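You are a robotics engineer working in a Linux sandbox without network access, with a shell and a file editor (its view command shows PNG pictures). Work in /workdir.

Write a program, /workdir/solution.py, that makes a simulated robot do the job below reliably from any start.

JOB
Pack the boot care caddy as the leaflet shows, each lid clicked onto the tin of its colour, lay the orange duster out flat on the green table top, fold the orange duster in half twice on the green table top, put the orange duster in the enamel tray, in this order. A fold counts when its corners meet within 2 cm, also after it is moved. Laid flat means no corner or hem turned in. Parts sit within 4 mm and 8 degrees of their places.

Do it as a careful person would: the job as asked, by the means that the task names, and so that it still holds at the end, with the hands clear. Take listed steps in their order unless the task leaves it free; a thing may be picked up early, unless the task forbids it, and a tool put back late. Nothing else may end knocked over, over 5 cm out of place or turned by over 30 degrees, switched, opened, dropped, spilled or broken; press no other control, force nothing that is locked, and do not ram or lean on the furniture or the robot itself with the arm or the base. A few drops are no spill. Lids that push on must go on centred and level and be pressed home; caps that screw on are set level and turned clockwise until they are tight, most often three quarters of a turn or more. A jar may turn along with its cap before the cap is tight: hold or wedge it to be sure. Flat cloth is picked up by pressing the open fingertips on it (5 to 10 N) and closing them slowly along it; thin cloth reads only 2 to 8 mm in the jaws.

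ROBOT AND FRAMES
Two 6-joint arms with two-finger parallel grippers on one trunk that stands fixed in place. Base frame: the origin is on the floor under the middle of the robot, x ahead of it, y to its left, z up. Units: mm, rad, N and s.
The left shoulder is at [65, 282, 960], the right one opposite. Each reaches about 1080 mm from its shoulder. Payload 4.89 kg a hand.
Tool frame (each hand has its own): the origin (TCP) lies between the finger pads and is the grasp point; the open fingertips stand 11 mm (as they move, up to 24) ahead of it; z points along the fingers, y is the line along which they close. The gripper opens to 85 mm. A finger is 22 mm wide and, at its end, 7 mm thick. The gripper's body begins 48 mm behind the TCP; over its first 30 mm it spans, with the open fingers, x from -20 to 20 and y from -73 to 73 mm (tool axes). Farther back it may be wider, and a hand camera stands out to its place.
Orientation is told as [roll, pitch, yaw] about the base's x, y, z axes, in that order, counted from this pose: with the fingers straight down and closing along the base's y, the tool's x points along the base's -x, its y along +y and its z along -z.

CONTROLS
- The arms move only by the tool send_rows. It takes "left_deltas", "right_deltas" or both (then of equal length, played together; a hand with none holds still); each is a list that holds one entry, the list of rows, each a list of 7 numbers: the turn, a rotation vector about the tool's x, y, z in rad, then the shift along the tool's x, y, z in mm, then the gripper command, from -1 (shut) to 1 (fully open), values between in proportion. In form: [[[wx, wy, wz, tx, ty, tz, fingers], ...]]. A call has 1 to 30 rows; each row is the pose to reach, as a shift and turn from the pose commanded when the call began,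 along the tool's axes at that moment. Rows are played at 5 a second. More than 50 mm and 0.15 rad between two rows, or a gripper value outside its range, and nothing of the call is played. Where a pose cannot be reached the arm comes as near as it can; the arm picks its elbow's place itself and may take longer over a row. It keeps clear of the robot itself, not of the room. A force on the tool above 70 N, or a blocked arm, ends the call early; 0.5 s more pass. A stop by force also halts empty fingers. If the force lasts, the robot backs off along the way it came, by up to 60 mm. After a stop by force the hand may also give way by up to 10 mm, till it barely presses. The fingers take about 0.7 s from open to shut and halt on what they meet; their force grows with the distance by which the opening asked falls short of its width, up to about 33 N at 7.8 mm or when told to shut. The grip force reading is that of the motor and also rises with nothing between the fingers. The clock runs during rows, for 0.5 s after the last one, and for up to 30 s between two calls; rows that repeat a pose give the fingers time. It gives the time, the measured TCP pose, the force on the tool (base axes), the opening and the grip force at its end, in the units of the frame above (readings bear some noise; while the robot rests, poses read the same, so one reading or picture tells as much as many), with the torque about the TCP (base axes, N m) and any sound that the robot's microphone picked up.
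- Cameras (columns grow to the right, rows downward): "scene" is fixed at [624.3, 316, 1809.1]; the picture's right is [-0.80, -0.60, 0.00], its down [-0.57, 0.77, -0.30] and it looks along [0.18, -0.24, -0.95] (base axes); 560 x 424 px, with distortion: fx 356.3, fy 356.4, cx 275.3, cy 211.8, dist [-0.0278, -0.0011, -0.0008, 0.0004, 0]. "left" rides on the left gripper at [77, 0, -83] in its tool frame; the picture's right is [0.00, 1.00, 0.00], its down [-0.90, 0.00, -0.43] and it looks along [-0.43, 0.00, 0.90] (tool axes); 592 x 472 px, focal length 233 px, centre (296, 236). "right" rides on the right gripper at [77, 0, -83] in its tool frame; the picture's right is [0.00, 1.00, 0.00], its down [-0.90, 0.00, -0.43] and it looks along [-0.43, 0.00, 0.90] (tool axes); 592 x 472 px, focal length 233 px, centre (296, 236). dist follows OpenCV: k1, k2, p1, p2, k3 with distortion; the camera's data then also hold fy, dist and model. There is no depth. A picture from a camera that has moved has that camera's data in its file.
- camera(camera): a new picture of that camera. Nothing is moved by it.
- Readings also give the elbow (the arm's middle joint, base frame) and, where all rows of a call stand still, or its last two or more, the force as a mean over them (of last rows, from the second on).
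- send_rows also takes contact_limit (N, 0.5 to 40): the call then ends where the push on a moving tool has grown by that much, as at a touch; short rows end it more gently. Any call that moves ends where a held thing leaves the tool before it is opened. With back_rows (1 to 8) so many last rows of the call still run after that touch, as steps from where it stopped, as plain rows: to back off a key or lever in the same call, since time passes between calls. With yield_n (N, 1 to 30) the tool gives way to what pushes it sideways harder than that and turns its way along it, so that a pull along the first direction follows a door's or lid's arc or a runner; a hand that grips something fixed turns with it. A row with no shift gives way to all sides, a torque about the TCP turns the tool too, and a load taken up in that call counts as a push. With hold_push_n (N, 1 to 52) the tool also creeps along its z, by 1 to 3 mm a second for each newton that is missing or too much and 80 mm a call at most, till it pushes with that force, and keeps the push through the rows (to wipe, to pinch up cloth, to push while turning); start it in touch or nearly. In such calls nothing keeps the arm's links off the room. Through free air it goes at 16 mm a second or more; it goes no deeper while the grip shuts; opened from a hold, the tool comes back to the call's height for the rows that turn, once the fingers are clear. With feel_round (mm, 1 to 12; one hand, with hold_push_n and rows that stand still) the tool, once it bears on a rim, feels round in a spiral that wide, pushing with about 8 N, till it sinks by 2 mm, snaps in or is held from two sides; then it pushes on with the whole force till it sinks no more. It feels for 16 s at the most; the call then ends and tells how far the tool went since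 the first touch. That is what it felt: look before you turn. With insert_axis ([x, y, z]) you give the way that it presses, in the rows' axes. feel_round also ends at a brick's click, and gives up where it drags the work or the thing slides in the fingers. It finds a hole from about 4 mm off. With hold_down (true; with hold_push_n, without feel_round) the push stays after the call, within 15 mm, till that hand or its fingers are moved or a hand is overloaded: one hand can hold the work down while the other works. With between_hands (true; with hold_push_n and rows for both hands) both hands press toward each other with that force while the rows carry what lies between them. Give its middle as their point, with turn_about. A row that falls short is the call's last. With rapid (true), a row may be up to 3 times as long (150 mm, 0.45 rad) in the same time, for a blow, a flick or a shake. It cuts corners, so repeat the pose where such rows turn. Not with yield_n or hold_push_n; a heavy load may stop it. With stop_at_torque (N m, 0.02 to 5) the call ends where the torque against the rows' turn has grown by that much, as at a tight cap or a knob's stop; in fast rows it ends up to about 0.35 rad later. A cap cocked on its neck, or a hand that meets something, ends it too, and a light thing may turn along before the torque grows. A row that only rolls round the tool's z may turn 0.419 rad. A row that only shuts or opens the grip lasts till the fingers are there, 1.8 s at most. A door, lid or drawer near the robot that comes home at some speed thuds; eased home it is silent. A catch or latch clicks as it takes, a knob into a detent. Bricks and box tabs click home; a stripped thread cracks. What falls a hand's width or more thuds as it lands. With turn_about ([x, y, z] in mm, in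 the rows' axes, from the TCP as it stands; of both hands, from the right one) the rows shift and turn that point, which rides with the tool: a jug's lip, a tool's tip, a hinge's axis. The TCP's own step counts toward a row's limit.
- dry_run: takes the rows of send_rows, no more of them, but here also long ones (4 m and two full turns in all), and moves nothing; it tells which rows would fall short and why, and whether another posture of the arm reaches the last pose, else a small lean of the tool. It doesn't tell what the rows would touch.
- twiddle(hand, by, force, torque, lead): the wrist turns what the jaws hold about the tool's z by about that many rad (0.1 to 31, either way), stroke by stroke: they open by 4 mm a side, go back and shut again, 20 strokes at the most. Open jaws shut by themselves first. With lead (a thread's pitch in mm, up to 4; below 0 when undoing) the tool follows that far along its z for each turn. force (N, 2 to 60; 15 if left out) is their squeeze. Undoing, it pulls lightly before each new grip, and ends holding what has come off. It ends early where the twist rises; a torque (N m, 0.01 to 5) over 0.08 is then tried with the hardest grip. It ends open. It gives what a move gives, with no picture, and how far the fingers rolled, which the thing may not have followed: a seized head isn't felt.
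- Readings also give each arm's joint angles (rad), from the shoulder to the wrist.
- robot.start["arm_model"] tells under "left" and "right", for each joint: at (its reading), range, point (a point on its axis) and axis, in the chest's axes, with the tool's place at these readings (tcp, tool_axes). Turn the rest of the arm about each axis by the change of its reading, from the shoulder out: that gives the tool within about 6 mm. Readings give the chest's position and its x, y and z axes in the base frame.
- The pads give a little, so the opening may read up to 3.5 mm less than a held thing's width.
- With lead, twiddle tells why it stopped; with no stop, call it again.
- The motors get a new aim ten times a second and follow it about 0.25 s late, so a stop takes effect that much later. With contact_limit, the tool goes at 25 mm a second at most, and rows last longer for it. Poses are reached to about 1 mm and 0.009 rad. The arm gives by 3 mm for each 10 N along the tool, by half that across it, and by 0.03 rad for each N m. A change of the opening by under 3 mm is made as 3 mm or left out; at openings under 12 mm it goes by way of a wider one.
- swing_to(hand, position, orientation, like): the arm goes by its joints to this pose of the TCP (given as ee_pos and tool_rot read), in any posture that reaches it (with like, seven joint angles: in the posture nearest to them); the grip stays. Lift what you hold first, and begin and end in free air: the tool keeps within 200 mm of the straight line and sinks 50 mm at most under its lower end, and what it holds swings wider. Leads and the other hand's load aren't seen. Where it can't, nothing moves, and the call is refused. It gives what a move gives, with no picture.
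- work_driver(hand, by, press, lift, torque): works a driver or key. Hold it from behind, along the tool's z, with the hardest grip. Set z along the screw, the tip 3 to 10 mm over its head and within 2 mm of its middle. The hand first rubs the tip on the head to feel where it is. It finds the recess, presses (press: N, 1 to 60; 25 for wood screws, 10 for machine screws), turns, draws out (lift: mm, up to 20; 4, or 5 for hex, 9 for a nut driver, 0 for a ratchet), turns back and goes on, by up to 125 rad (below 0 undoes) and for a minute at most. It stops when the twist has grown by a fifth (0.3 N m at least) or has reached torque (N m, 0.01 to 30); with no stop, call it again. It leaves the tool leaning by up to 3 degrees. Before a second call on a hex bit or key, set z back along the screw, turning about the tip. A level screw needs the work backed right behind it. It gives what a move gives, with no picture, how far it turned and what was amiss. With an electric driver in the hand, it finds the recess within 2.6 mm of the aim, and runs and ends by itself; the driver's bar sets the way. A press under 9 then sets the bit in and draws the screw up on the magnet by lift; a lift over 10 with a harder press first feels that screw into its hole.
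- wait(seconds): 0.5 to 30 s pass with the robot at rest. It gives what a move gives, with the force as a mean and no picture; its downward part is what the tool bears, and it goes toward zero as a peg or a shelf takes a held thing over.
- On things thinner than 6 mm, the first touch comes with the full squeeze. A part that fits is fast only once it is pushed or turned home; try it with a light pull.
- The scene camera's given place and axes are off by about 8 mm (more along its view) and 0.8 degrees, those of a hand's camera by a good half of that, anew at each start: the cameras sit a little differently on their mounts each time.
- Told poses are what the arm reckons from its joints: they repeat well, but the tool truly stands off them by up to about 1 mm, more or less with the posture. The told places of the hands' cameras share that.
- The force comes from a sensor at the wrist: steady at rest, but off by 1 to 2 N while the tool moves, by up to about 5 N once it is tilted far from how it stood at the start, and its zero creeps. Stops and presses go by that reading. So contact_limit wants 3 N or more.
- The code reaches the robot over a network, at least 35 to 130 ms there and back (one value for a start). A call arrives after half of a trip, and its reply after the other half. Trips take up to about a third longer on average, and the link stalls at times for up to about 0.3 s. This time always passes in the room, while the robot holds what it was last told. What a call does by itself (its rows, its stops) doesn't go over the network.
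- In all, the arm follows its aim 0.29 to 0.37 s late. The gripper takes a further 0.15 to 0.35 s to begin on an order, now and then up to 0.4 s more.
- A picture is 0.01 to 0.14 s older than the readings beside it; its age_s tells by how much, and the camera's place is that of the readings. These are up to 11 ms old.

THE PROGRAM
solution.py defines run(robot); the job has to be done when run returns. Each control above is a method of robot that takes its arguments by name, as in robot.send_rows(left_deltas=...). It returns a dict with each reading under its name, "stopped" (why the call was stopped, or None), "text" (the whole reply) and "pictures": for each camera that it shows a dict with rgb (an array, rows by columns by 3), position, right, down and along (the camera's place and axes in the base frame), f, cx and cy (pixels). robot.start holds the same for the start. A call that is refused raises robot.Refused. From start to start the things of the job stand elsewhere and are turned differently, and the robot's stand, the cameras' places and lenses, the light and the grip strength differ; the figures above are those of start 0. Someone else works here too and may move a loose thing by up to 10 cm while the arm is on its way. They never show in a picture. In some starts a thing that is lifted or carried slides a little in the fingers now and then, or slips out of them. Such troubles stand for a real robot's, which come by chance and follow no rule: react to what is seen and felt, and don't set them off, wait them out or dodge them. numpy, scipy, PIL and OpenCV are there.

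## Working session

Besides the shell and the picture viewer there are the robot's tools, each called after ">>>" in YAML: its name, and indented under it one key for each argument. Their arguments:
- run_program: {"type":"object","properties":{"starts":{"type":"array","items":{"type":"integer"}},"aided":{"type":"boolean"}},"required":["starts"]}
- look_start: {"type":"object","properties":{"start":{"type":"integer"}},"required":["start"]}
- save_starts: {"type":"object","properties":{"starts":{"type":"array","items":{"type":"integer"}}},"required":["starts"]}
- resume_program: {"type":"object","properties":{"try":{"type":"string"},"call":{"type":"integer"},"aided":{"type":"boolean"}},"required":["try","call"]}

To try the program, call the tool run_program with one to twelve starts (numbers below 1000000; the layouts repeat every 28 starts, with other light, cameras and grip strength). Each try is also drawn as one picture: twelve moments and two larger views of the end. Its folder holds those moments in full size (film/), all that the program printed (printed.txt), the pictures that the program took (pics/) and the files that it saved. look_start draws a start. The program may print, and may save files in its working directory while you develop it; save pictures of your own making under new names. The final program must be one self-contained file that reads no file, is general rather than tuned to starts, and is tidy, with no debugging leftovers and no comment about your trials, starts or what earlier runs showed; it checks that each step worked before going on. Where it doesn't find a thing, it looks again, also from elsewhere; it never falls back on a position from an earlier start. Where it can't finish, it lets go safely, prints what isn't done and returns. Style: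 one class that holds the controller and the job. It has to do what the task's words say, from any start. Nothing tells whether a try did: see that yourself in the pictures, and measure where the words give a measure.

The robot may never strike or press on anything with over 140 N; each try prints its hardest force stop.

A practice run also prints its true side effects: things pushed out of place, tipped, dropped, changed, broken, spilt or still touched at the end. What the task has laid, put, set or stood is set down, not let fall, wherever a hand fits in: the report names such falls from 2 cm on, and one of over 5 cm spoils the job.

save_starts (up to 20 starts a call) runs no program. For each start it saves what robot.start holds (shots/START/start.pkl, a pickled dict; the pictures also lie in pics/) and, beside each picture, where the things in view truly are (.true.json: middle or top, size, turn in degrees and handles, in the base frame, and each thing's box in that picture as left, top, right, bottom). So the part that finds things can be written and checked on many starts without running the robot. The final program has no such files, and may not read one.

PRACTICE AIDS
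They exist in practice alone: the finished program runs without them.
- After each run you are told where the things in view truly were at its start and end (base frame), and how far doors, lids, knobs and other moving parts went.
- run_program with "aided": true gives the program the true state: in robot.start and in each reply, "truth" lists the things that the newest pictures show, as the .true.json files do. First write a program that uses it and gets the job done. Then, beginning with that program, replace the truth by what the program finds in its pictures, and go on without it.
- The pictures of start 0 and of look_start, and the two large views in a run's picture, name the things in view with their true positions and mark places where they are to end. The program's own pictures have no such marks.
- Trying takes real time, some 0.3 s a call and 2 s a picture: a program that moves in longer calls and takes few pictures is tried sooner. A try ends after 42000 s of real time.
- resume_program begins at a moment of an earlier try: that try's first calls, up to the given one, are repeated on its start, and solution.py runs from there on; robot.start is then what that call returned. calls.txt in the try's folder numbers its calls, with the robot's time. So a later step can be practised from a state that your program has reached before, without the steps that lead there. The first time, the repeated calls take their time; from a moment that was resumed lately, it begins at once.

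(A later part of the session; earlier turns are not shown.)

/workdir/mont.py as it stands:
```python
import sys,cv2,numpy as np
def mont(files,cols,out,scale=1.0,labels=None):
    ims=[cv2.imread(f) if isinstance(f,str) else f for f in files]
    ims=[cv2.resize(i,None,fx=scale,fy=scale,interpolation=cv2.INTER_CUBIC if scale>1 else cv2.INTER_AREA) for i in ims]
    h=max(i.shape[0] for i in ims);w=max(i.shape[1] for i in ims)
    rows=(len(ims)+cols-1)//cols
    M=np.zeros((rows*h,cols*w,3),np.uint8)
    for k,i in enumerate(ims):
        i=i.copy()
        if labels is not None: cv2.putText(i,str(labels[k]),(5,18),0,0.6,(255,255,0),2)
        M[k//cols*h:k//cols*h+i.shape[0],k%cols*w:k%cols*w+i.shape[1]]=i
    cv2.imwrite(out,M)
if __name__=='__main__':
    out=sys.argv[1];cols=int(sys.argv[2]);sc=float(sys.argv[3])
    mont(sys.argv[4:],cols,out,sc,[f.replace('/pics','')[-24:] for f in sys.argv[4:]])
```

```bash
cd /workdir && cat src/y_run.py src/z_debug.py; cat dev/x29.tmpl; cat dev/x.sh dev/sum.sh dev/seg.sh dev/sh.sh
```

```text
    # ---------------------------------------------------------------- the job

    def run(self):
        steps = ["pack the caddy", "lay the duster flat", "fold it once", "fold it again", "put it in the tray"]
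        done = 0
        try:
            if self.survey() and self.pack():
                done = 1 + self.finish_duster()
            self.put_down()
            for hand in SIDE:
                self.park(hand)
        except (RuntimeError, self.robot.Refused) as trouble:
            print("Stopped:", trouble)
        print("Not done: " + ", ".join(steps[done:]) if steps[done:] else "The job is done.")


def run(robot):
    Job(robot).run()


import time, pickle, traceback
np.set_printoptions(precision=1, suppress=True, linewidth=200)
NAMES={'boot care caddy':'wooden caddy','black polish tin':'black tin','red polish tin':'red tin','green polish tin':'green tin','black tin lid':'black lid','red tin lid':'red lid','green tin lid':'green lid','black shoe brush':'black brush','yellow shoe brush':'yellow brush','leather oil bottle':'oil bottle'}
TRUTH={}; LOG=[]; T0=time.time()
def dprint(*a,**k):
    with open('dbg.txt','a') as f: print(*a,file=f)
class Spy:
    def __init__(s,r):
        s.r=r; s.start=r.start; s.Refused=r.Refused; s.n=0; s.take(r.start)
    def take(s,o):
        t=o.get('truth') or []
        for x in (t if isinstance(t,list) else t['things']): TRUTH[NAMES.get(x['name'],x['name'])]=dict(x,call=s.n)
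        s.t=o.get('time_s',getattr(s,'t',0))
    def __getattr__(s,k):
        def f(**kw):
            s.n+=1; o=getattr(s.r,k)(**kw); s.take(o)
            extra=[l for l in o['text'].split('\n') if l and 'joints allow' not in l and 'force on the tool changed' not in l and not l.startswith(('left_','right_','chest','time_s','truth')) ] if k!='camera' else []
            if extra: dprint(f'   [{s.n} t={s.t}]',' | '.join(extra)[:330],flush=True)
            return o
        return f
def _P(self,*a): dprint(f'{self.robot.n:3} t={self.robot.t:.0f} r={time.time()-T0:.0f}',*a,flush=True)
def _err(name,pose):
    t=TRUTH.get(name)
    if not t: return ''
    c=pose[0]+pose[1][:,2]*SIZE[shape_of(name)][2]/2
    y=np.degrees(wrap(2*(heading(pose[1][:,0])-np.radians(t['yaw'])))/2) if shape_of(name) in('caddy','brush') else 0
    return f"err {c-t['centre']} yaw {y:.1f} tilt {np.degrees(np.arccos(min(pose[1][2,2],1))):.1f}/{t['tilt']} @{t['call']}"
def dbg(self,tag,name,*a):
    h=self.packer; _P(self,tag,name,*a,'F',self.force(h),'w',self.width(h))
def dbg_hand(self,name,view,firm,fit,exp):
    R=self.pose(self.packer)[1]
    _P(self,' inhand',name,*[f and f'e {f.error:.2f} s {f.support:.2f} d {(f.pose[0]-exp[0])@R} {np.degrees(Rotation.from_matrix(f.pose[1]@exp[1].T).as_rotvec()@R[:,1]):.1f} |' for f in(firm,fit)],'exp',_err(name,exp))
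def dbg_sits(self,name,view,f,others):
    s=self.seat(name)
    _P(self,' SITS',name,f and f'e {f.error:.2f} s {f.support:.2f} shown {f.shown:.2f} col {self.colour_match(view,name,f.pose,others):.2f} d {f.pose[0]-s[0]}',_err(name,s))
def dbg_caddy(self,view,fit):
    _P(self,' caddy',fit and (f'sup {fit.support:.2f} shown {fit.shown:.2f}',_err(CADDY,fit.pose)))
def dbg_plan(self,name,p):
    _P(self,'TOOK',name,p and f'pitch {np.degrees(np.arcsin(p.hold[1][0,2])):.0f} hold {p.hold[0]} room {p.take.room:.1f} {p.put.room:.1f} roll {np.degrees(p.put.roll):.1f} w {self.width(self.packer)}',name in self.things and _err(name,self.things[name]))
def dbg_survey(self):
    _P(self,'mount',{h:m*[1,1,1,1e3,1e3,1e3] for h,m in self.mount.items()},self.table and (self.table.axes[:,1]*100,self.table.low,self.table.high))
    for n in [CADDY,*SEATS]: dprint('    ',n,_err(n,self.things[n]) if n in self.things else 'MISSING')
for f in (dbg_sits,dbg,dbg_hand,dbg_caddy,dbg_plan,dbg_survey): setattr(Job,f.__name__,f)
Job.P=_P
_look=Job.look
def look(self,c):
    v=_look(self,c)
    for e in LOG: e['extra'].pop('ground',None)
    LOG.append(dict(call=self.robot.n,camera=c,hands=v.hands,mount=dict(self.mount),things=dict(self.things),packed=list(self.packed),table=self.table,truth={k:x for k,x in TRUTH.items()},colour=dict(self.table_colour),extra=dict(bench=self.bench,duster=self.duster,loose=self.loose,ground=self.ground,pinched=dict(self.pinched))))
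    pickle.dump(LOG,open('log.pkl','wb')); return v
Job.look=look
import base64
def DT():
    d=TRUTH.get('orange duster',{}); return np.array(d.get('own_corners',np.zeros((4,3))),float)
def dbg2(self,tag):
    _P(self,tag,*[f'{h} tip {self.tip(h)} F {self.force(h)} w {self.width(h)} |' for h in SIDE if self.opening[h]<60])
def dbg_cloth(self,seen,droop=None):
    d=TRUTH.get('orange duster',{})
    _P(self,'CLOTH',seen and f'area {seen.area:.0f} centre {seen.centre} cut {seen.cut}','open',d.get('lies_open'),'top',d.get('top_z'),DT().astype(int).tolist(),'@',d.get('call'))
    if seen is None: return
    c=np.round(seen.centre); c[0]-=40*(droop is not None); pl=self.grid(c,220,1)
    im=np.ascontiguousarray(self.plan_view(seen.view,pl,TABLE+2,np.asarray(seen.view.lens['rgb']))[0][::-1,::-1,::-1])
    px=lambda p:(int(220-(p[1]-c[1])),int(220-(p[0]-c[0])))
    for q in seen.rim[::4]: cv2.circle(im,px(q),0,(255,255,0),-1)
    for k,q in enumerate(DT()): cv2.circle(im,px(q),3,(255,0,0),1); cv2.putText(im,f'{k}:{q[2]-740:.0f}',px(q+(0,-5,0)),0,.4,(255,0,0),1)
    cv2.putText(im,f"{self.robot.n} c{c.astype(int)} A{seen.area/900:.0f} open {d.get('lies_open')} top {d.get('top_z',0)-740:.0f}",(3,432),0,.45,(0,0,0),1)
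    self.last=(im,px,f'cloth_{self.robot.n:03}.png'); cv2.imwrite(self.last[2],im)
def dbg_raw(self,*hands):
    if not RAW: return
    for h in hands:
        v=self.look(h); im=np.ascontiguousarray(np.asarray(v.lens['rgb'])[:,:,::-1]).copy()
        for k,q in enumerate(DT()): cv2.circle(im,tuple(self.project(v,q).round().astype(int).tolist()),3,(255,0,0),1)
        im=cv2.resize(im[110:470,116:476],(440,440),interpolation=cv2.INTER_CUBIC)[::-1,::-1].copy()
        cv2.imwrite(f'near_{self.robot.n:03}.png',cv2.putText(im,h,(3,432),0,.6,(0,255,255),1))
    self.dbg_cloth(None)
RAW=False; Job.dbg_raw=dbg_raw
def dbg_tray(self,f):
    t=TRUTH.get('enamel tray',{}); _P(self,'TRAY',f and f'{f.error:.2f} {f.support:.2f} {f.shown:.2f} {f.pose[0]} {np.degrees(heading(f.pose[1][:,0])):.0f}',t.get('centre'),t.get('yaw'))
BUDGET=1100
def dbg_round(self,done):
    c=DT(); D=np.linalg.norm(c[:,None]-c,axis=-1); d=TRUTH.get('orange duster',{})
    _P(self,'ROUND done',done,'open',d.get('lies_open'),'top',d.get('top_z',740)-740,'pairs',np.sort(D[np.triu_indices(4,1)]).round())
    if done<4 and self.robot.t>BUDGET+400*(done>0): raise SystemError('budget')
Job.dbg_round=dbg_round
def dbg_hang(self):
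    if HANG: self.look('scene'); self.dbg2('hang'); self.dbg_cloth(None)
HANG=False
def dbg_peek(self,hands,tag):
    if not PEEK: return
    for h in hands:
        v=self.look(h); c=self.project(v,self.tip(h)).round().astype(int); half=130
        im=np.ascontiguousarray(np.asarray(v.lens['rgb'])[max(c[1]-half,0):c[1]+half,max(c[0]-half,0):c[0]+half,::-1])
        im=cv2.resize(im,(440,440),interpolation=cv2.INTER_CUBIC)[::-1,::-1].copy()
        cv2.imwrite(f'near_{self.robot.n:03}.png',cv2.putText(im,h+' '+tag,(3,432),0,.6,(0,255,255),1))
    self.dbg_cloth(None)
PEEK=True; Job.dbg_peek=dbg_peek
Job.dbg_tray=dbg_tray; Job.dbg_hang=dbg_hang
def dbg_spots(self,spots,best):
    _P(self,'stance',best and {h:(round(np.degrees(wrap(w.yaw))),round(np.degrees(w.pitch))) for h,w in best[1].items()},best and round(best[0]))
    if not hasattr(self,"last"): return
    im,px,name=self.last
    for h,(p,u,*_) in spots.items():
        cv2.arrowedLine(im,px(p-23*u),px(p+23*u),(0,0,255) if h=='right' else (0,160,0),2)
    cv2.imwrite(name,im)
Job.dbg_spots=dbg_spots
Job.dbg2=dbg2; Job.dbg_cloth=dbg_cloth
def run(robot):
    try:
        j=Job(Spy(robot))
        if robot.start['time_s']>1:
            states=pickle.loads(base64.b64decode(STATE))
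            e=states[min(states,key=lambda t:abs(t-robot.start['time_s']))] if len(states)>1 else list(states.values())[0]
            for k,v in e.items(): setattr(j,k,v)
            for h in SIDE: j.opening[h]=0. if j.width(h)<12 else j.width(h)
            experiment(j)
        elif 'fresh' in globals(): fresh(j)
        else: j.run()
    except Exception: print(traceback.format_exc()[-700:])
def experiment(j):
    global ROUNDS,BUDGET
    j.pinched={}; BUDGET=9999
    j.park('right'); j.choose_bench(); j.loose=heading(-j.bench.ahead)
    prog=j.progress; first=[BEFORE]
    j.progress=lambda s,b:prog(s,first.pop() if first else b)
    ROUNDS=NR
    j.P('DONE',j.finish_duster())
#!/bin/bash
# x.sh TEMPLATE RUN:call 'python assignments'
cd /workdir; (cat dev/lab2.py; echo "$3"; cat dev/$1.tmpl) > dev/cur.py; dev/res.sh dev/cur.py $2
#!/bin/bash
# sum.sh RUN : compact story of the cloth stage
python3 - "$@" <<'P'
import sys,re,glob
for d in sorted(x for a in sys.argv[1:] for x in glob.glob(f'/workdir/runs/{a}*')):
    out=[]
    for l in open(d+'/dbg.txt'):
        n=(re.findall(r'\d+',l) or [''])[0]; w='/'.join(re.findall(r' w ([-\d.]+) \|',l))
        if 'ROUND' in l:
            m=re.search(r'done (\d) open (\S+) top (\S+) pairs \[(.*)\]',l); p=[int(float(x)) for x in m[4].split()]
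            s=f'[{n}:D{m[1]} {m[2]}'+({'1':f' min{p[0]} top{m[3][:-2]}','2':f' {p[:2]}','3':f' max{p[-1]}','4':f' max{p[-1]}'}.get(m[1],''))+']'
        elif 'TROUBLE' in l: s='!'+' '.join(l.split('TROUBLE ')[1].split(' [')[0].split()[1:-1][-4:])+'<'+','.join(re.findall(r"'(\w+)'",l.split(' [')[-1])[-4:])+'>'
        elif 'SMOOTH' in l: m=re.search(r'SMOOTH (\w+) (\S+) swing (\S+)',l); s=f'{m[1]}({m[3]})'
        elif ' pinched ' in l: s='p'+w
        elif ' clasped ' in l: s='c'+w
        elif ' taut ' in l: s='SPREAD'
        elif 'dodge' in l: s='dodge'
        elif 'left the tool' in l: s=f'slip@{n}'
        elif 'passed its limit' in l or 'blocked' in l: s=f'FORCE@{n}'
        else: continue
        if out and out[-1][0]==s: out[-1][1]+=1
        else: out.append([s,1])
    print(d.split('/')[-1],' '.join(s+(f'x{k}' if k>1 else '') for s,k in out),'\n')
P
#!/bin/bash
# seg.sh RUN from to [hide] : log between calls, and list of pictures into /tmp/pics
cd /workdir
python3 - "$@" <<'P'
import sys,re,glob
r,a,b=sys.argv[1],int(sys.argv[2]),int(sys.argv[3]); hide='stops so far: \d+, the hardest at \d+ N$|TRAY|stance|pressed|give way|detour'+('|'+sys.argv[4] if sys.argv[4:] else '')
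for l in open(f'runs/{r}/dbg.txt'):
    n=int((re.findall(r'\d+',l) or [0])[0])
    if a<=n<=b and 't=' in l and not re.search(hide,l):
        l=re.sub(r' t=\S+ r=\d+|area \d+ centre \[[^]]*\] cut \w+| @ \d+$|array','',l.strip()); print(re.sub(' +',' ',l.replace(', ',','))[:200])
open('/tmp/pics','a').write(' '.join(f for f in sorted(glob.glob(f'runs/{r}/cloth_*.png')+glob.glob(f'runs/{r}/near_*.png'),key=lambda f:int(f.split('_')[-1][:-4])) if a<=int(f.split('_')[-1][:-4])<=b)+' ')
P
#!/bin/bash
cd /workdir; dev/show.sh $1 "TRAY|stance|pressed|caddy|bench|'left': array|pushed|${2:-zzz}" ${3:-0.8} ${4:-4} | grep -v -E '^ +(File|~|self\.|return|raise|\^)' | sed -E 's/ r=[0-9]+//; s/area [0-9]+ centre \[[^]]*\] cut [A-Za-z]+//; s/ @ [0-9]+$//; s/, /,/g; s/ +/ /g; s/array//g'
```

```bash
cd /workdir && cat src/e_caddy.py; dev/sum.sh 068
```

```text
    # ---------------------------------------------------------------- packing the caddy

    def seat(self, name):
        return compose(self.things[CADDY], (np.array(SEATS[name], float), np.eye(3)))

    @staticmethod
    def hold(shape, pitch, shift):
        """The tool's pose in the frame of a part that it grips at this pitch, so far from its middle."""
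        axes = tool_axes(0, pitch)
        tip = np.array([shift + 6 * np.tan(pitch), 0, GRIP_HEIGHT[shape] + 11 * abs(np.sin(pitch))])
        return tip - fingertip(2 * SIZE[shape][1]) * axes[:, 2], axes

    def best_turn(self, name, pose, hold, spare, lift, rolls=(0,)):
        """The turn of a part about its upright axis, and its roll, that suit the hand best at this pose."""
        hand, shape = self.packer, shape_of(name)
        others = {other: place for other, place in self.things.items() if other != name}
        best = None
        for yaw in np.radians(np.arange(0, 360, 180 if shape == "brush" else 12)):
            for roll in rolls:
                twist = spin(yaw) @ turn((roll, 0, 0))
                tool = compose((pose[0], pose[1] @ twist), hold)
                if self.reaches(hand, tool, 3) and self.reaches(hand, raised(tool, lift), 3):
                    room = self.room(tool, 2 * SIZE[shape][1] + spare, others)
                    cost = (160 * abs(roll) + 1.5 * abs(self.posture(hand, tool)[2])
                            - 0.4 * min(room, 15) - 5 * min(room - 1.5, 0))
                    if best is None or cost < best.cost:
                        best = SimpleNamespace(cost=cost, twist=twist, roll=roll, room=room, tool=tool)
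                    break
        return best

    def plan(self, name):
        """Chooses how to hold a part so that the hand reaches, and has room at, both ends of its way."""
        shape = shape_of(name)
        rolls = np.radians(sorted(np.arange(-18, 19, 1.5), key=abs)) if shape == "brush" else (0,)
        pitches = np.radians(sorted(np.arange(-30, 31, 5), key=abs))
        best = None
        for pitch, shift in itertools.product(pitches, (0, -12, 12, -24, 24) if shape == "brush" else (0,)):
            cost = 20 * abs(pitch) + 0.1 * abs(shift)
            if best and cost - 10 > best.cost:
                continue
            hold = self.hold(shape, pitch, shift)
            put = self.best_turn(name, self.seat(name), hold, 5, 28, rolls)
            take = put and self.best_turn(name, self.things[name], hold, 12, 40, rolls[:13])
            if take and (best is None or cost + put.cost + take.cost < best.cost):
                best = SimpleNamespace(cost=cost + put.cost + take.cost, hold=hold, put=put, take=take)
        return best

    def take(self, name):
        """Picks a part up from the table; gives the plan by which it is held."""
        hand, shape = self.packer, shape_of(name)
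        width, height = 2 * SIZE[shape][1], SIZE[shape][2]
        for _ in range(4):
            if name not in self.things and not self.search(name):
                return None
            plan, before = self.plan(name), self.things[name]
            if plan is None:
                return None
            opening = width + np.clip(8 + plan.take.room, 7, 16)
            over = raised(plan.take.tool, 92 - GRIP_HEIGHT[shape])
            self.travel(hand, over, over[0][2], opening=opening, settle=2)
            if not self.update(self.look(hand), before[0], 170, name):
                self.search(name)
                continue
            plan = self.plan(name)
            if plan is None or np.linalg.norm(self.things[name][0] - before[0]) > 25:
                continue
            tool = plan.take.tool
            opening = width + np.clip(8 + plan.take.room, 7, 16)
            self.travel(hand, raised(tool, max(height, 34) + 8 - GRIP_HEIGHT[shape]), over[0][2] - 3,
                        opening=opening, settle=1)
            if not self.move(hand, tool, contact_limit=5):
                self.grip(hand, 0)
                if abs(self.width(hand) - width + 0.5) < 3:
                    return plan
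                self.grip(hand, opening)
            self.move(hand, raised(self.pose(hand), 80))
        return None

    def holds(self, name):
        return abs(self.width(self.packer) - 2 * SIZE[shape_of(name)][1] + 0.5) < 4

    def carry_height(self, name, goal):
        """The level of a carried part's foot that takes it and the hand over all that stands on its way."""
        start, level = self.pose(self.packer)[0], TABLE + 62
        for other, (position, _) in self.things.items():
            gap = min(np.linalg.norm((start + share * (goal - start) - position)[:2]) for share in np.linspace(0, 1, 30))
            if other != name and gap < 130:
                level = max(level, position[2] + SIZE[shape_of(other)][2] + 12)
        return level

    def see_in_hand(self, view, name, held):
        """Where a held part sits in the tool's frame, as it may have slid or tipped between the pads."""
        tool = self.pose(self.packer)
        expected = compose(tool, held)
        lengthwise, closing, upright = expected[1].T

        def shift(direction, size):
            return (*size * direction, 0, 0, 0)

        def tip(size):
            return (*np.cross(upright * SIZE[shape_of(name)][2], size * closing), *size * closing)

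        firm = self.fit(view, name, expected, [shift(lengthwise, 2.5)], slight=[shift(closing, 2)])
        loose = [self.fit(view, name, expected, [shift(lengthwise, size), shift(upright, size), tip(0.03 * size)],
                          slight=[shift(closing, 2)]) for size in (3, 7, 14)]
        fit = min(filter(None, loose), key=lambda fit: fit.error, default=None)
        self.dbg_hand(name, view, firm, fit, expected)  #DBG
        if firm and (fit is None or firm.error < fit.error + (0.35 if name == "black brush" else 0.15)):
            fit = firm
        return compose(invert(tool), fit.pose) if fit and fit.support > 0.6 else None

    def see_caddy(self, view, others):
        """Brings the caddy's pose up to date from a view; tells how far it had moved."""
        before = self.things[CADDY]
        fit = self.fit(view, CADDY, before, self.level_freedoms("caddy", 6), others)
        if not fit or fit.support < 0.7:
            fit = self.detect(view, [CADDY], before[0], 260).get(CADDY)
        self.dbg_caddy(view, fit)  #DBG
        if not fit or fit.support < 0.7:
            return None
        self.things[CADDY] = fit.pose
        self.things.update({name: self.seat(name) for name in self.packed})
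        return np.linalg.norm(fit.pose[0] - before[0]) + 100 * np.linalg.norm(fit.pose[1][:, 0] - before[1][:, 0])

    def over_seat(self, name, plan, held, height):
        """The tool pose that has a held part's foot so high over its seat, as upright as the arm can make it."""
        position, axes = self.seat(name)
        planned = axes @ plan.put.twist @ plan.hold[1]
        tipped = Rotation.from_matrix(axes @ plan.put.twist @ held[1].T @ planned.T).as_rotvec()
        for share in (1, 0.75, 0.5, 0.25, 0) if np.linalg.norm(tipped) > 0.05 else (0,):
            tool = turn(share * tipped) @ planned
            pose = position - tool @ held[0], tool
            if self.reaches(self.packer, raised(pose, 20)):
                break
        return raised(pose, height)

    def sight_seat(self, name, plan, held):
        """Hovers over a part's seat until the caddy is seen to stand still; gives how the part is held."""
        hand = self.packer
        for attempt in range(5):
            seat = self.seat(name)[0]
            over = self.over_seat(name, plan, held, TABLE + 62 - seat[2])
            level = self.carry_height(name, seat) + plan.hold[0][2]
            self.travel(hand, over, level, settle=2)
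            for rise in (0, 70, 160):
                if rise:
                    self.move(hand, raised(over, rise), settle=2)
                if not self.holds(name):
                    return None
                view = self.look(hand)
                held = held if rise else self.see_in_hand(view, name, held) or held
                others = {other: pose for other, pose in self.things.items() if other != CADDY}
                moved = self.see_caddy(view, {**others, name: compose(self.pose(hand), held)})
                if moved is not None:
                    break
            if moved is None or moved < 12:
                break
        return held

    def set_in(self, name, plan, held, insist):
        """Lowers a part held so into its seat; if it insists, it feels for the seat where the part meets the rim."""
        hand, home = self.packer, self.over_seat(name, plan, held, 0)
        depth = 8 if shape_of(name) == "lid" else 14

        def proud():
            return self.pose(hand)[0][2] - home[0][2] > depth / 2

        for _ in range(2):
            self.move(hand, raised(home, depth + 4 + 14 * abs(plan.put.roll)), settle=1)
        self.move(hand, raised(home, -3), contact_limit=6)
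        self.dbg('touch', name, self.pose(hand)[0] - home[0])  #DBG
        if insist and proud() and self.holds(name):
            self.press(hand, 10, 3)
            self.dbg('pushed', name, self.pose(hand)[0] - home[0])  #DBG
        if insist and proud() and self.holds(name):
            self.press(hand, 12, 5, feel_round=5)
            self.dbg('felt', name, self.pose(hand)[0] - home[0])  #DBG
            self.move(hand, raised(self.pose(hand), home[0][2] - 3 - self.pose(hand)[0][2]), contact_limit=6)
            self.dbg('touch', name, self.pose(hand)[0] - home[0])  #DBG
        if proud():
            self.move(hand, raised(self.pose(hand), 8))
        return not proud()

    def put(self, name, plan):
        """Carries the held part to its seat, sets it in and lets go. A part that seems to have slid in the fingers
        is also tried as it was taken, and one that will not go in is set back on the table."""
        hand, shape = self.packer, shape_of(name)
        held = taken = invert(plan.hold)
        origin = self.things.pop(name)
        for _ in range(3):
            held = self.sight_seat(name, plan, held)
            if held is None:
                self.things[name] = origin
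                return False
            guesses = [(held, False), (taken, False)] if np.linalg.norm(held[0] - taken[0]) > 2.5 else []
            seated = any(self.set_in(name, plan, *guess) for guess in guesses + [(held, True)])
            if seated:
                break
        else:
            self.things[name], above = origin, raised(plan.take.tool, 20)
            self.travel(hand, above, self.carry_height(name, origin[0]) + plan.hold[0][2], settle=1)
            self.move(hand, raised(above, -30), contact_limit=5)
        self.grip(hand, 2 * SIZE[shape][1] + np.clip(3 + plan.put.room, 5, 10))
        self.move(hand, raised(self.pose(hand), 30 if shape == "lid" else 60))
        return seated

    def click(self, name):
        """Presses a lid home on its tin with the shut fingertips."""
        hand, axes = self.packer, self.pose(self.packer)[1]
        lowest = fingertip(0) * axes[:, 2] - 9 * np.clip(10 * axes[2, 0], -1, 1) * axes[:, 0]
        top = self.seat(name)[0] + SIZE["lid"][2] * UP - lowest, axes
        self.move(hand, raised(top, 25), opening=0, settle=3)
        self.move(hand, raised(top, -3), contact_limit=5)
        self.dbg('on lid', name, self.pose(hand)[0] - top[0])  #DBG
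        for _ in range(2):
            if not self.snapped():
                self.press(hand, 52, 8)
                self.dbg('pressed', name, self.pose(hand)[0] - top[0])  #DBG
        self.move(hand, raised(top, 50))
        return self.snapped()

    def snapped(self):
        return any("snap" in sound or "click" in sound for sound in self.heard)

    def sits(self, name):
        """Looks whether a part stands in its seat, from a second side if the first leaves doubt."""
        others = {other: pose for other, pose in self.things.items() if other != CADDY}
        for twist in (0.0, 0.9):
            view = self.look_at(self.packer, self.seat(name)[0] + 20 * UP, 190, twist, opening=85)
            self.see_caddy(view, {**others, name: self.seat(name)})
            seat = self.seat(name)
            fit = self.fit(view, name, seat, self.level_freedoms(shape_of(name), 2), others)
            self.dbg_sits(name, view, fit, others)  #DBG
            if (fit and fit.support > (0.5 if shape_of(name) == "bottle" else 0.65) and np.linalg.norm(fit.pose[0] - seat[0]) < 5
                    and self.colour_match(view, name, fit.pose, others) > 0.5):
                return True
        return False

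    def pack(self):
        """Packs the parts in the leaflet's order. One that was felt to go in but is not seen there counts
        as packed only if it is nowhere on the table."""
        for name in SEATS:
            felt = False
            for _ in range(4):
                plan = self.take(name)
                self.dbg_plan(name, plan)  #DBG
                if felt and name not in self.things:
                    print(f"The {name} went into its seat but could not be made out there.")
                    break
                self.heard.clear()
                felt = plan and self.put(name, plan) and (shape_of(name) != "lid" or self.click(name) or self.click(name))
                if felt and self.sits(name):
                    break
            else:
                return False
            self.packed.append(name)
            self.things[name] = self.seat(name)
        return True

068_start224 slip@29 

068_start225 slip@152 [182:D0 0.27] p0.0/3.4 p2.3/3.4 p1.9/1.5 SPREAD [229:D0 0.96] wipe(4) [240:D1 0.98 min286 top13] c0.0/1.9 !corners were not caught<finish_duster,fold_first,fold,clasp> [264:D1 0.99 min288 top14] c0.0/7.2 !corners were not caught<finish_duster,fold_first,fold,clasp> [288:D1 0.94 min281 top13] c1.5/2.3 [313:D2 0.52 [24, 24]] [323:D2 0.53 [24, 25]] c7.2/2.7 [356:D3 0.28 max32] c3.4 !corners were not caught<finish_duster,stow,clasp> [387:D3 0.27 max36] c3.0 !corners were not caught<finish_duster,stow,clasp> [407:D3 0.27 max37] c2.7 !corners were not caught<finish_duster,stow,clasp> [427:D3 0.26 max36] c2.7 !corners were not caught<finish_duster,stow,clasp> [447:D3 0.26 max39] c2.3 !corners were not caught<finish_duster,stow,clasp> [478:D3 0.26 max38] c2.7 !corners were not caught<finish_duster,stow,clasp> [498:D3 0.26 max37] c3.0 !corners were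 not caught<finish_duster,stow,clasp> [529:D3 0.24 max37] c2.3 !corners were not caught<finish_duster,stow,clasp> [560:D3 0.26 max37] c2.3 !corners were not caught<finish_duster,stow,clasp> [580:D3 0.26 max36] c2.3 !corners were not caught<finish_duster,stow,clasp> [611:D3 0.24 max37] c4.2 [646:D0 0.25] 

068_start226 slip@139 

068_start228 slip@139 [178:D0 0.27] p0.0/6.9 p3.6/3.3 p3.3/0.0 p3.3/2.7 p3.9/2.7 p2.7/2.4 SPREAD [261:D0 0.46] p2.1/40.8 p2.1/2.7 p0.0/2.7 p3.9/2.7 p2.4/0.0 p2.4/3.6 p3.6/2.4 SPREAD [344:D0 0.48] p2.7/40.5 p2.7/2.4 p2.4/2.4 SPREAD [385:D0 0.78] comb(2) [407:D0 0.48] p2.4 p2.7/2.4 p6.0/2.4 p5.1/2.1 p3.9/2.1 p3.3/0.0 p3.3/2.4 SPREAD [497:D0 0.34] p6.3 p3.3/3.6 p2.4/6.0 p2.7/4.8 dodgex2 p2.1/2.4 !arms would meet<hang,carry,sweep,play> dodgex2 [564:D0 0.21] 

068_start229 [172:D0 0.26] p0.0/5.3 p2.0/5.0 p2.0/2.3 SPREAD [218:D0 0.69] comb(4) slip@237 [240:D0 0.87] comb(7) slip@259 [262:D0 0.75] wipe(-151) wipe(-73) wipe(0) [292:D0 0.84] wipe(-85) wipe(-6) [312:D0 0.88] wipe(-86) wipe(-7) [333:D0 0.94] wipe(84) wipe(4) [354:D1 0.99 min292 top9] c1.7/1.7 [387:D2 0.52 [5, 10]] [397:D2 0.51 [5, 9]] c2.3/2.3 [430:D3 0.26 max9] c4.0 [466:D4 0.26 max27] 

068_start231 slip@15 slip@118 

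068_start235 [181:D0 0.25] p0.0/4.4 p2.8/4.0 !arms would meet<pinch_trailing,give_way,sweep,play> [215:D0 0.34] p3.2/40.4 p3.2/2.4 p0.8/2.4 p2.4/2.4 SPREAD [263:D0 0.51] p10.0/40.4 p9.6/2.4 [296:D0 0.82] comb(58) comb(-1) [319:D0 0.9] wipe(-1) [330:D0 0.98] wipe(-92) wipe(0) [351:D0 0.99] wipe(-179) wipe(-83) wipe(2) [382:D1 0.99 min286 top9] c1.6/1.6 [415:D2 0.51 [11, 26]] [425:D2 0.52 [10, 26]] c10.4/2.4 [468:D0 0.27] p6.4/14.4 p5.6/1.6 p2.4/1.2 !not in the fingers<flatten,spread,carry,check_grip> [512:D0 0.15] p6.8/40.4 p4.8/2.4 p2.4/2.4 SPREAD [553:D0 0.25] 

068_start240 [165:D0 0.25] p8.7/0.0 p5.7/4.5 p6.3/4.5 p4.8/2.7 p0.3/2.7 p2.4/2.7 SPREAD [248:D0 0.52] p2.4/40.5 p2.4/2.4x2 SPREAD [288:D0 0.49] p9.6/40.5 p7.5/2.4 p2.7/2.4 SPREAD [328:D0 0.86] comb(-3) [348:D0 0.91] wipe(90) wipe(2) [379:D0 0.97] wipe(-88) wipe(-1) [410:D0 0.99] wipe(-92) wipe(-2) [443:D0 1.0] wipe(-90) wipe(0) [474:D1 1.0 min289 top8] FORCE@479 c2.1/10.8 !not to be seen<finish_duster,see_duster>x31 

068_start243 [163:D0 0.27] p6.4 p4.8/3.2 p4.3/2.8 p3.6/2.8 p2.4/4.8 p0.8/4.3 p4.3/4.3 SPREAD [254:D0 0.77] wipe(4) [266:D0 0.94] wipe(-93) wipe(0) [293:D0 0.97] wipe(-89) wipe(-2) [316:D0 0.98] wipe(-90) wipe(-2) [341:D0 1.0] wipe(-90) wipe(-2) [366:D0 0.97] comb(0) [389:D0 0.97] comb(89) comb(1) [431:D0 0.97] comb(2) [456:D1 0.97 min287 top10] c2.0/10.8 !not to be seen<finish_duster,see_duster>x30 

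068_start247 [176:D0 0.28] p0.0/2.9 p2.3/2.9x2 [227:D0 0.73] comb(27) comb(11) [261:D0 0.8] wipe(180) wipe(84) wipe(1) [294:D1 0.99 min291 top8] c2.1/1.6 [327:D2 0.51 [5, 13]] [337:D2 0.51 [5, 12]] c2.3/3.1 [370:D3 0.27 max15] c4.7 [406:D4 0.27 max13] 

068_start250 [171:D0 0.26] p6.5 !get at the duster<take_hem,pinch_trailing,pinch,touch_down> [189:D0 0.36] p0.0 !duster was not caught<finish_duster,flatten,take_hem,lift_heap> [199:D0 0.36] p5.1 !get at the duster<take_hem,pinch_trailing,pinch,touch_down> [216:D0 0.54] p2.1 p2.1/4.4 p4.4/4.4 p4.0/4.4 p1.5/4.0 p0.8/2.1 slip@290 !not in the fingers<spread,hang,carry,check_grip> !arms would meet<lay,carry,sweep,play>x36 

068_start251 [172:D0 0.29] p0.0/2.3 p2.0/2.3x2 SPREAD [219:D0 0.64] comb(-3) [241:D0 0.74] wipe(16) [251:D0 0.96] wipe(69) wipe(2) [272:D0 0.97] wipe(-91) wipe(-3) [293:D0 0.97] wipe(-89) wipe(-4) [314:D0 0.97] wipe(-89) wipe(-2) [335:D0 1.0] comb(2) slip@354 [359:D0 0.37] !arms would meet<pin,sweep,play,dodge> [364:D0 0.37] !arms would meet<pin,sweep,play,dodge> [369:D0 0.37] !arms would meet<pin,sweep,play,dodge> [374:D0 0.37] !arms would meet<pin,sweep,play,dodge> [379:D0 0.37] !arms would meet<pin,sweep,play,dodge> [384:D0 0.37] !arms would meet<pin,sweep,play,dodge> [389:D0 0.37] dodge !get at the duster<take_hem,lift_heap,pinch,touch_down> dodge [397:D0 0.37] !arms would meet<pin,sweep,play,dodge> [402:D0 0.37] !arms would meet<pin,sweep,play,dodge> [407:D0 0.37] !arms would meet<pin,sweep,play,dodge> [412:D0 0.37] !arms would meet<pin,sweep,play,dodge> [417:D0 0.37] !arms would meet<pin,sweep,play,dodge> [422:D0 0.37] !arms would meet<pin,sweep,play,dodge> [427:D0 0.37] !arms would meet<pin,sweep,play,dodge> [432:D0 0.37] !arms would meet<pin,sweep,play,dodge> [437:D0 0.37] !arms would meet<pin,sweep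,play,dodge> [442:D0 0.37] !arms would meet<pin,sweep,play,dodge> [447:D0 0.37] !arms would meet<pin,sweep,play,dodge> [452:D0 0.37] !arms would meet<pin,sweep,play,dodge> [457:D0 0.37] !arms would meet<pin,sweep,play,dodge> [462:D0 0.37] !arms would meet<pin,sweep,play,dodge> [467:D0 0.37] !arms would meet<pin,sweep,play,dodge> [472:D0 0.37] !arms would meet<pin,sweep,play,dodge> [477:D0 0.37] !arms would meet<pin,sweep,play,dodge> [482:D0 0.37] !arms would meet<pin,sweep,play,dodge> [487:D0 0.37] 
```

```bash
cd /workdir && rm -f /tmp/pics; dev/seg.sh 068_start229 425 470 2>/dev/null; python3 mont.py v/a.png 4 0.8 $(cat /tmp/pics)
```

```text
430 CLOTH open 0.26 top 763.0 [[633,-36,741],[634,-39,742],[625,-39,743],[628,-36,746]]
430 frame 3.3 157 155 area 25.8 fill 0.951 blunt [2.4 3.8 2.5 2.8] [90. 86. 90. 90.] 272
430 ROUND done 3 open 0.26 top 23.0 pairs [3. 5. 7. 8. 9. 9.]
437 present 155.1649392547763 [-59.8 -0. ] -3.500000000000011
443 glided left tip [621.2 90.5 742.1] F [ 2.5 -1.3 10.5] w 0.0 | right tip [620.5 -20.3 742.7] F [ 2.4 -0.4 9.8] w 0.0 |
447 CLOTH open 0.26 top 763.0 [[575,-33,728],[571,-36,738],[563,-36,735],[565,-32,740]]
447 present 155.1649392547763 [-0.2 0.4] 0.0
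448 clasp {'right': ([582.6,-19.1])} {'right': 1.25}
452 CLOTH None open 0.26 top 763.0 [[587,-32,739],[573,-34,755],[563,-35,753],[566,-31,757]]
456 clasped right tip [582.4 -19.6 743.8] F [3.6 3.1 4.9] w 4.0 |
456 stow [44.8 29.7] 0.2627588824656524
458 CLOTH None open 0.08 top 987.0 [[821,-219,955],[817,-208,978],[815,-203,987],[816,-202,983]]
460 CLOTH None open 0.24 top 793.0 [[680,-297,774],[658,-297,787],[647,-297,793],[650,-295,792]]
466 CLOTH open 0.26 top 769.0 [[663,-301,745],[648,-301,758],[637,-296,752],[641,-294,755]]
466 frame -13.7 150 158 area 25.2 fill 0.964 blunt [3.1 1.9 3.7 3.1] [94. 87. 88. 87.] -12
466 ROUND done 4 open 0.26 top 29.0 pairs [ 5. 10. 13. 20. 25. 27.]
```

View /workdir/v/a.png

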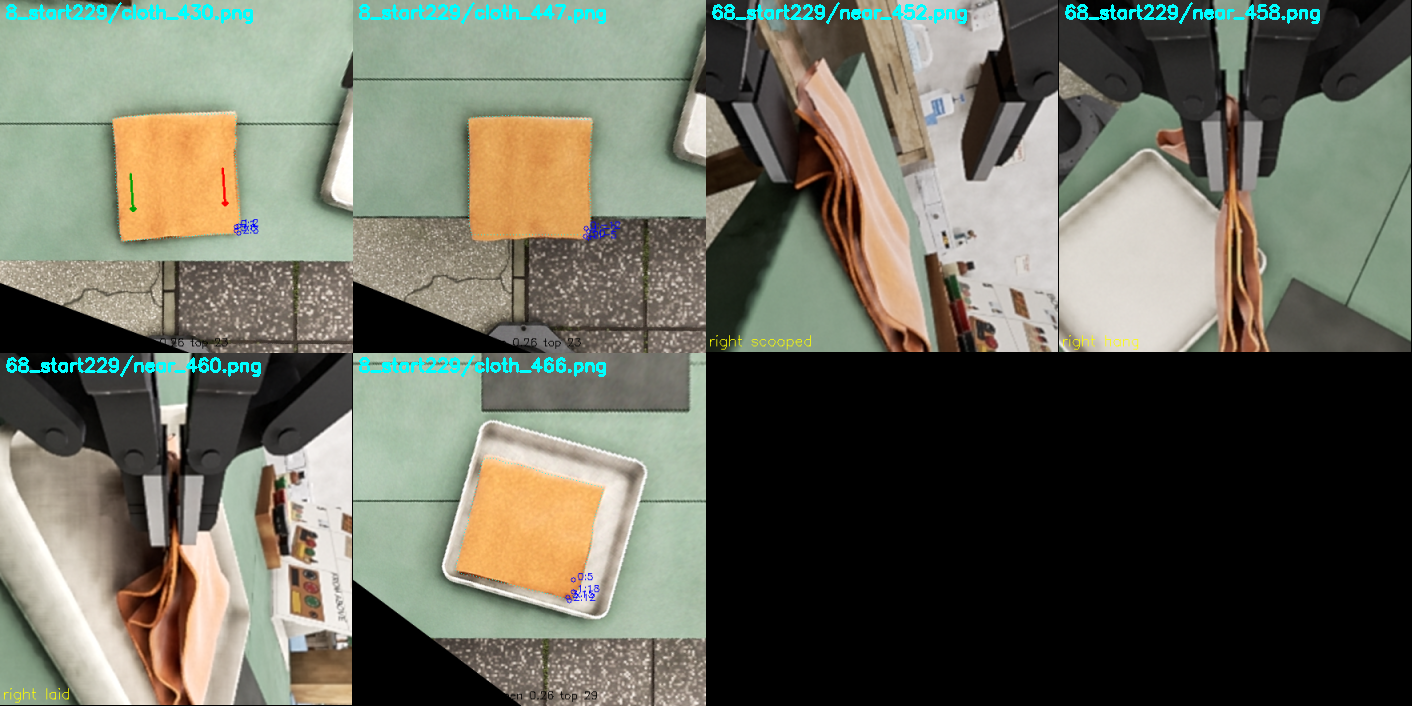

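```bash
cd /workdir && grep ROUND runs/068_start240/dbg.txt | cut -c1-40 | head -12; rm -f /tmp/pics; dev/seg.sh 068_start240 215 330 'side|frame|ROUND|site' 2>/dev/null; python3 mont.py v/a.png 4 0.8 $(cat /tmp/pics)
```

```text
165 t=265 r=342 ROUND done 0 open 0.25 t
248 t=460 r=1180 ROUND done 0 open 0.52 
288 t=564 r=1509 ROUND done 0 open 0.49 
328 t=660 r=1776 ROUND done 0 open 0.86 
348 t=699 r=1850 ROUND done 0 open 0.91 
379 t=760 r=1949 ROUND done 0 open 0.97 
410 t=822 r=2027 ROUND done 0 open 0.99 
443 t=886 r=2109 ROUND done 0 open 1.0 t
474 t=948 r=2194 ROUND done 1 open 1.0 t
217 pinched left tip [533.1 356.8 751.6] F [ 0.6 -0.1 0.5] w 4.8 | right tip [545.6 209.9 740.8] F [ 0.3 -1.3 3.2] w 2.7 |
220 laid left tip [618.4 263.9 753.1] F [0. 1. 2.2] w 4.8 | right tip [536.8 142.2 752.6] F [ 0.3 -0.4 -0.2] w 2.7 |
225 CLOTH open 0.37 top 789.0 [[571,290,749],[596,305,754],[427,295,741],[521,133,752]]
231 pinched left tip [481.7 274.3 741.2] F [-0.8 0.4 3.5] w 0.3 | right tip [536.2 141.4 753.1] F [ 0.6 -1.2 1.3] w 2.7 |
239 pinched left tip [489.2 270.8 741.6] F [ 2. -0.9 1.1] w 2.4 | right tip [536.2 141.4 753.1] F [ 0.8 -1.3 0.8] w 2.7 |
242 taut left tip [ 629.5 352.6 1035. ] F [ 0.4 -1.2 -0.9] w 2.4 | right tip [ 630.1 144.8 1035.7] F [0.3 0.2 0.8] w 2.4 |
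243 laid left tip [408.5 350.4 762.2] F [ 1.3 -0.3 0.3] w 2.4 | right tip [410.1 148.1 761.6] F [-0.1 -1.1 0.8] w 2.4 |
248 CLOTH open 0.52 top 799.0 [[534,152,761],[610,340,750],[396,389,742],[406,126,744]]
253 pinched left tip [517.1 346.6 741.3] F [-2.6 -1.3 13.8] w 2.4 | right tip [ 457.8 -419.9 1005.4] F [ 0.3 -0.4 0.4] w 40.5 |
257 laid left tip [640.8 468.2 752.8] F [ 0.1 -0.7 1. ] w 2.4 | right tip [ 457.9 -419.8 1005.4] F [0.6 0. 0.3] w 40.5 |
260 CLOTH open 0.4 top 780.0 [[608,291,741],[658,434,741],[653,405,745],[591,196,741]]
265 pinched left tip [641. 468.4 752.7] F [ 1.1 -0.1 1. ] w 2.4 | right tip [632.9 233.4 740.9] F [ 0.3 -1.7 5.1] w 2.4 |
268 laid left tip [631. 326.6 752.1] F [0.3 1. 0.7] w 2.4 | right tip [539.7 109.9 751.3] F [ 0.2 -0.2 1.1] w 2.4 |
273 CLOTH open 0.46 top 767.0 [[408,188,741],[577,348,741],[490,353,741],[506,79,757]]
279 pinched left tip [464.9 194.6 742.1] F [-1. -0.6 3.3] w 2.4 | right tip [539.6 109.3 751.1] F [ 1.2 -1.2 3.3] w 2.4 |
282 taut left tip [ 629.1 329.1 1035. ] F [ 1. -1.6 0.4] w 2.4 | right tip [ 629.5 169.7 1034.4] F [0.6 0.9 0.2] w 2.4 |
283 laid left tip [409.6 324.9 761.9] F [0.8 0. 1. ] w 2.1 | right tip [410.8 170.8 762.3] F [ 0.6 -0.3 0.9] w 2.4 |
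288 CLOTH open 0.49 top 779.0 [[368,334,741],[614,270,747],[569,236,746],[364,177,756]]
293 pinched left tip [532.1 179.3 742.4] F [ 0.4 -0.6 7.5] w 9.6 | right tip [ 460.7 -419.5 1005.3] F [ 0.9 -0.4 0.6] w 40.5 |
297 laid left tip [642. 469.3 753.1] F [ 0.9 -0.6 0.4] w 7.5 | right tip [ 460.8 -419.2 1005.4] F [ 0.9 -0.3 0.2] w 40.5 |
300 CLOTH open 0.31 top 789.0 [[592,213,744],[706,293,756],[699,425,741],[581,288,741]]
306 pinched left tip [642. 469. 753.3] F [ 0.8 -0.7 0.3] w 7.5 | right tip [626.9 260.6 741.3] F [ 0.3 -1.4 3.4] w 2.4 |
309 laid left tip [626. 314.4 752.4] F [ 0. -0.1 0.3] w 8.1 | right tip [544.5 119.7 752.4] F [ 0. -0.2 1. ] w 2.4 |
314 CLOTH open 0.36 top 780.0 [[511,114,754],[453,295,741],[574,393,747],[472,184,775]]
319 pinched left tip [488.6 277. 741.9] F [-0.4 0.7 3.2] w 2.7 | right tip [544.6 119. 752.6] F [ 1.5 -0.1 -0.8] w 2.4 |
322 taut left tip [ 629.4 348.7 1034.8] F [ 1. -2.9 0.4] w 2.4 | right tip [ 630.3 148.5 1035. ] F [0.4 2.3 0.6] w 3.6 |
323 laid left tip [407.9 347.1 762.8] F [ 0.8 -4.2 0. ] w 2.4 | right tip [409.5 149. 761.4] F [0.5 2.5 1.3] w 2.1 |
328 CLOTH open 0.86 top 767.0 [[352,114,742],[402,351,750],[619,410,745],[604,133,741]]
328 SMOOTH comb 93 swing -3 [ 25.1 -11.5]
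```

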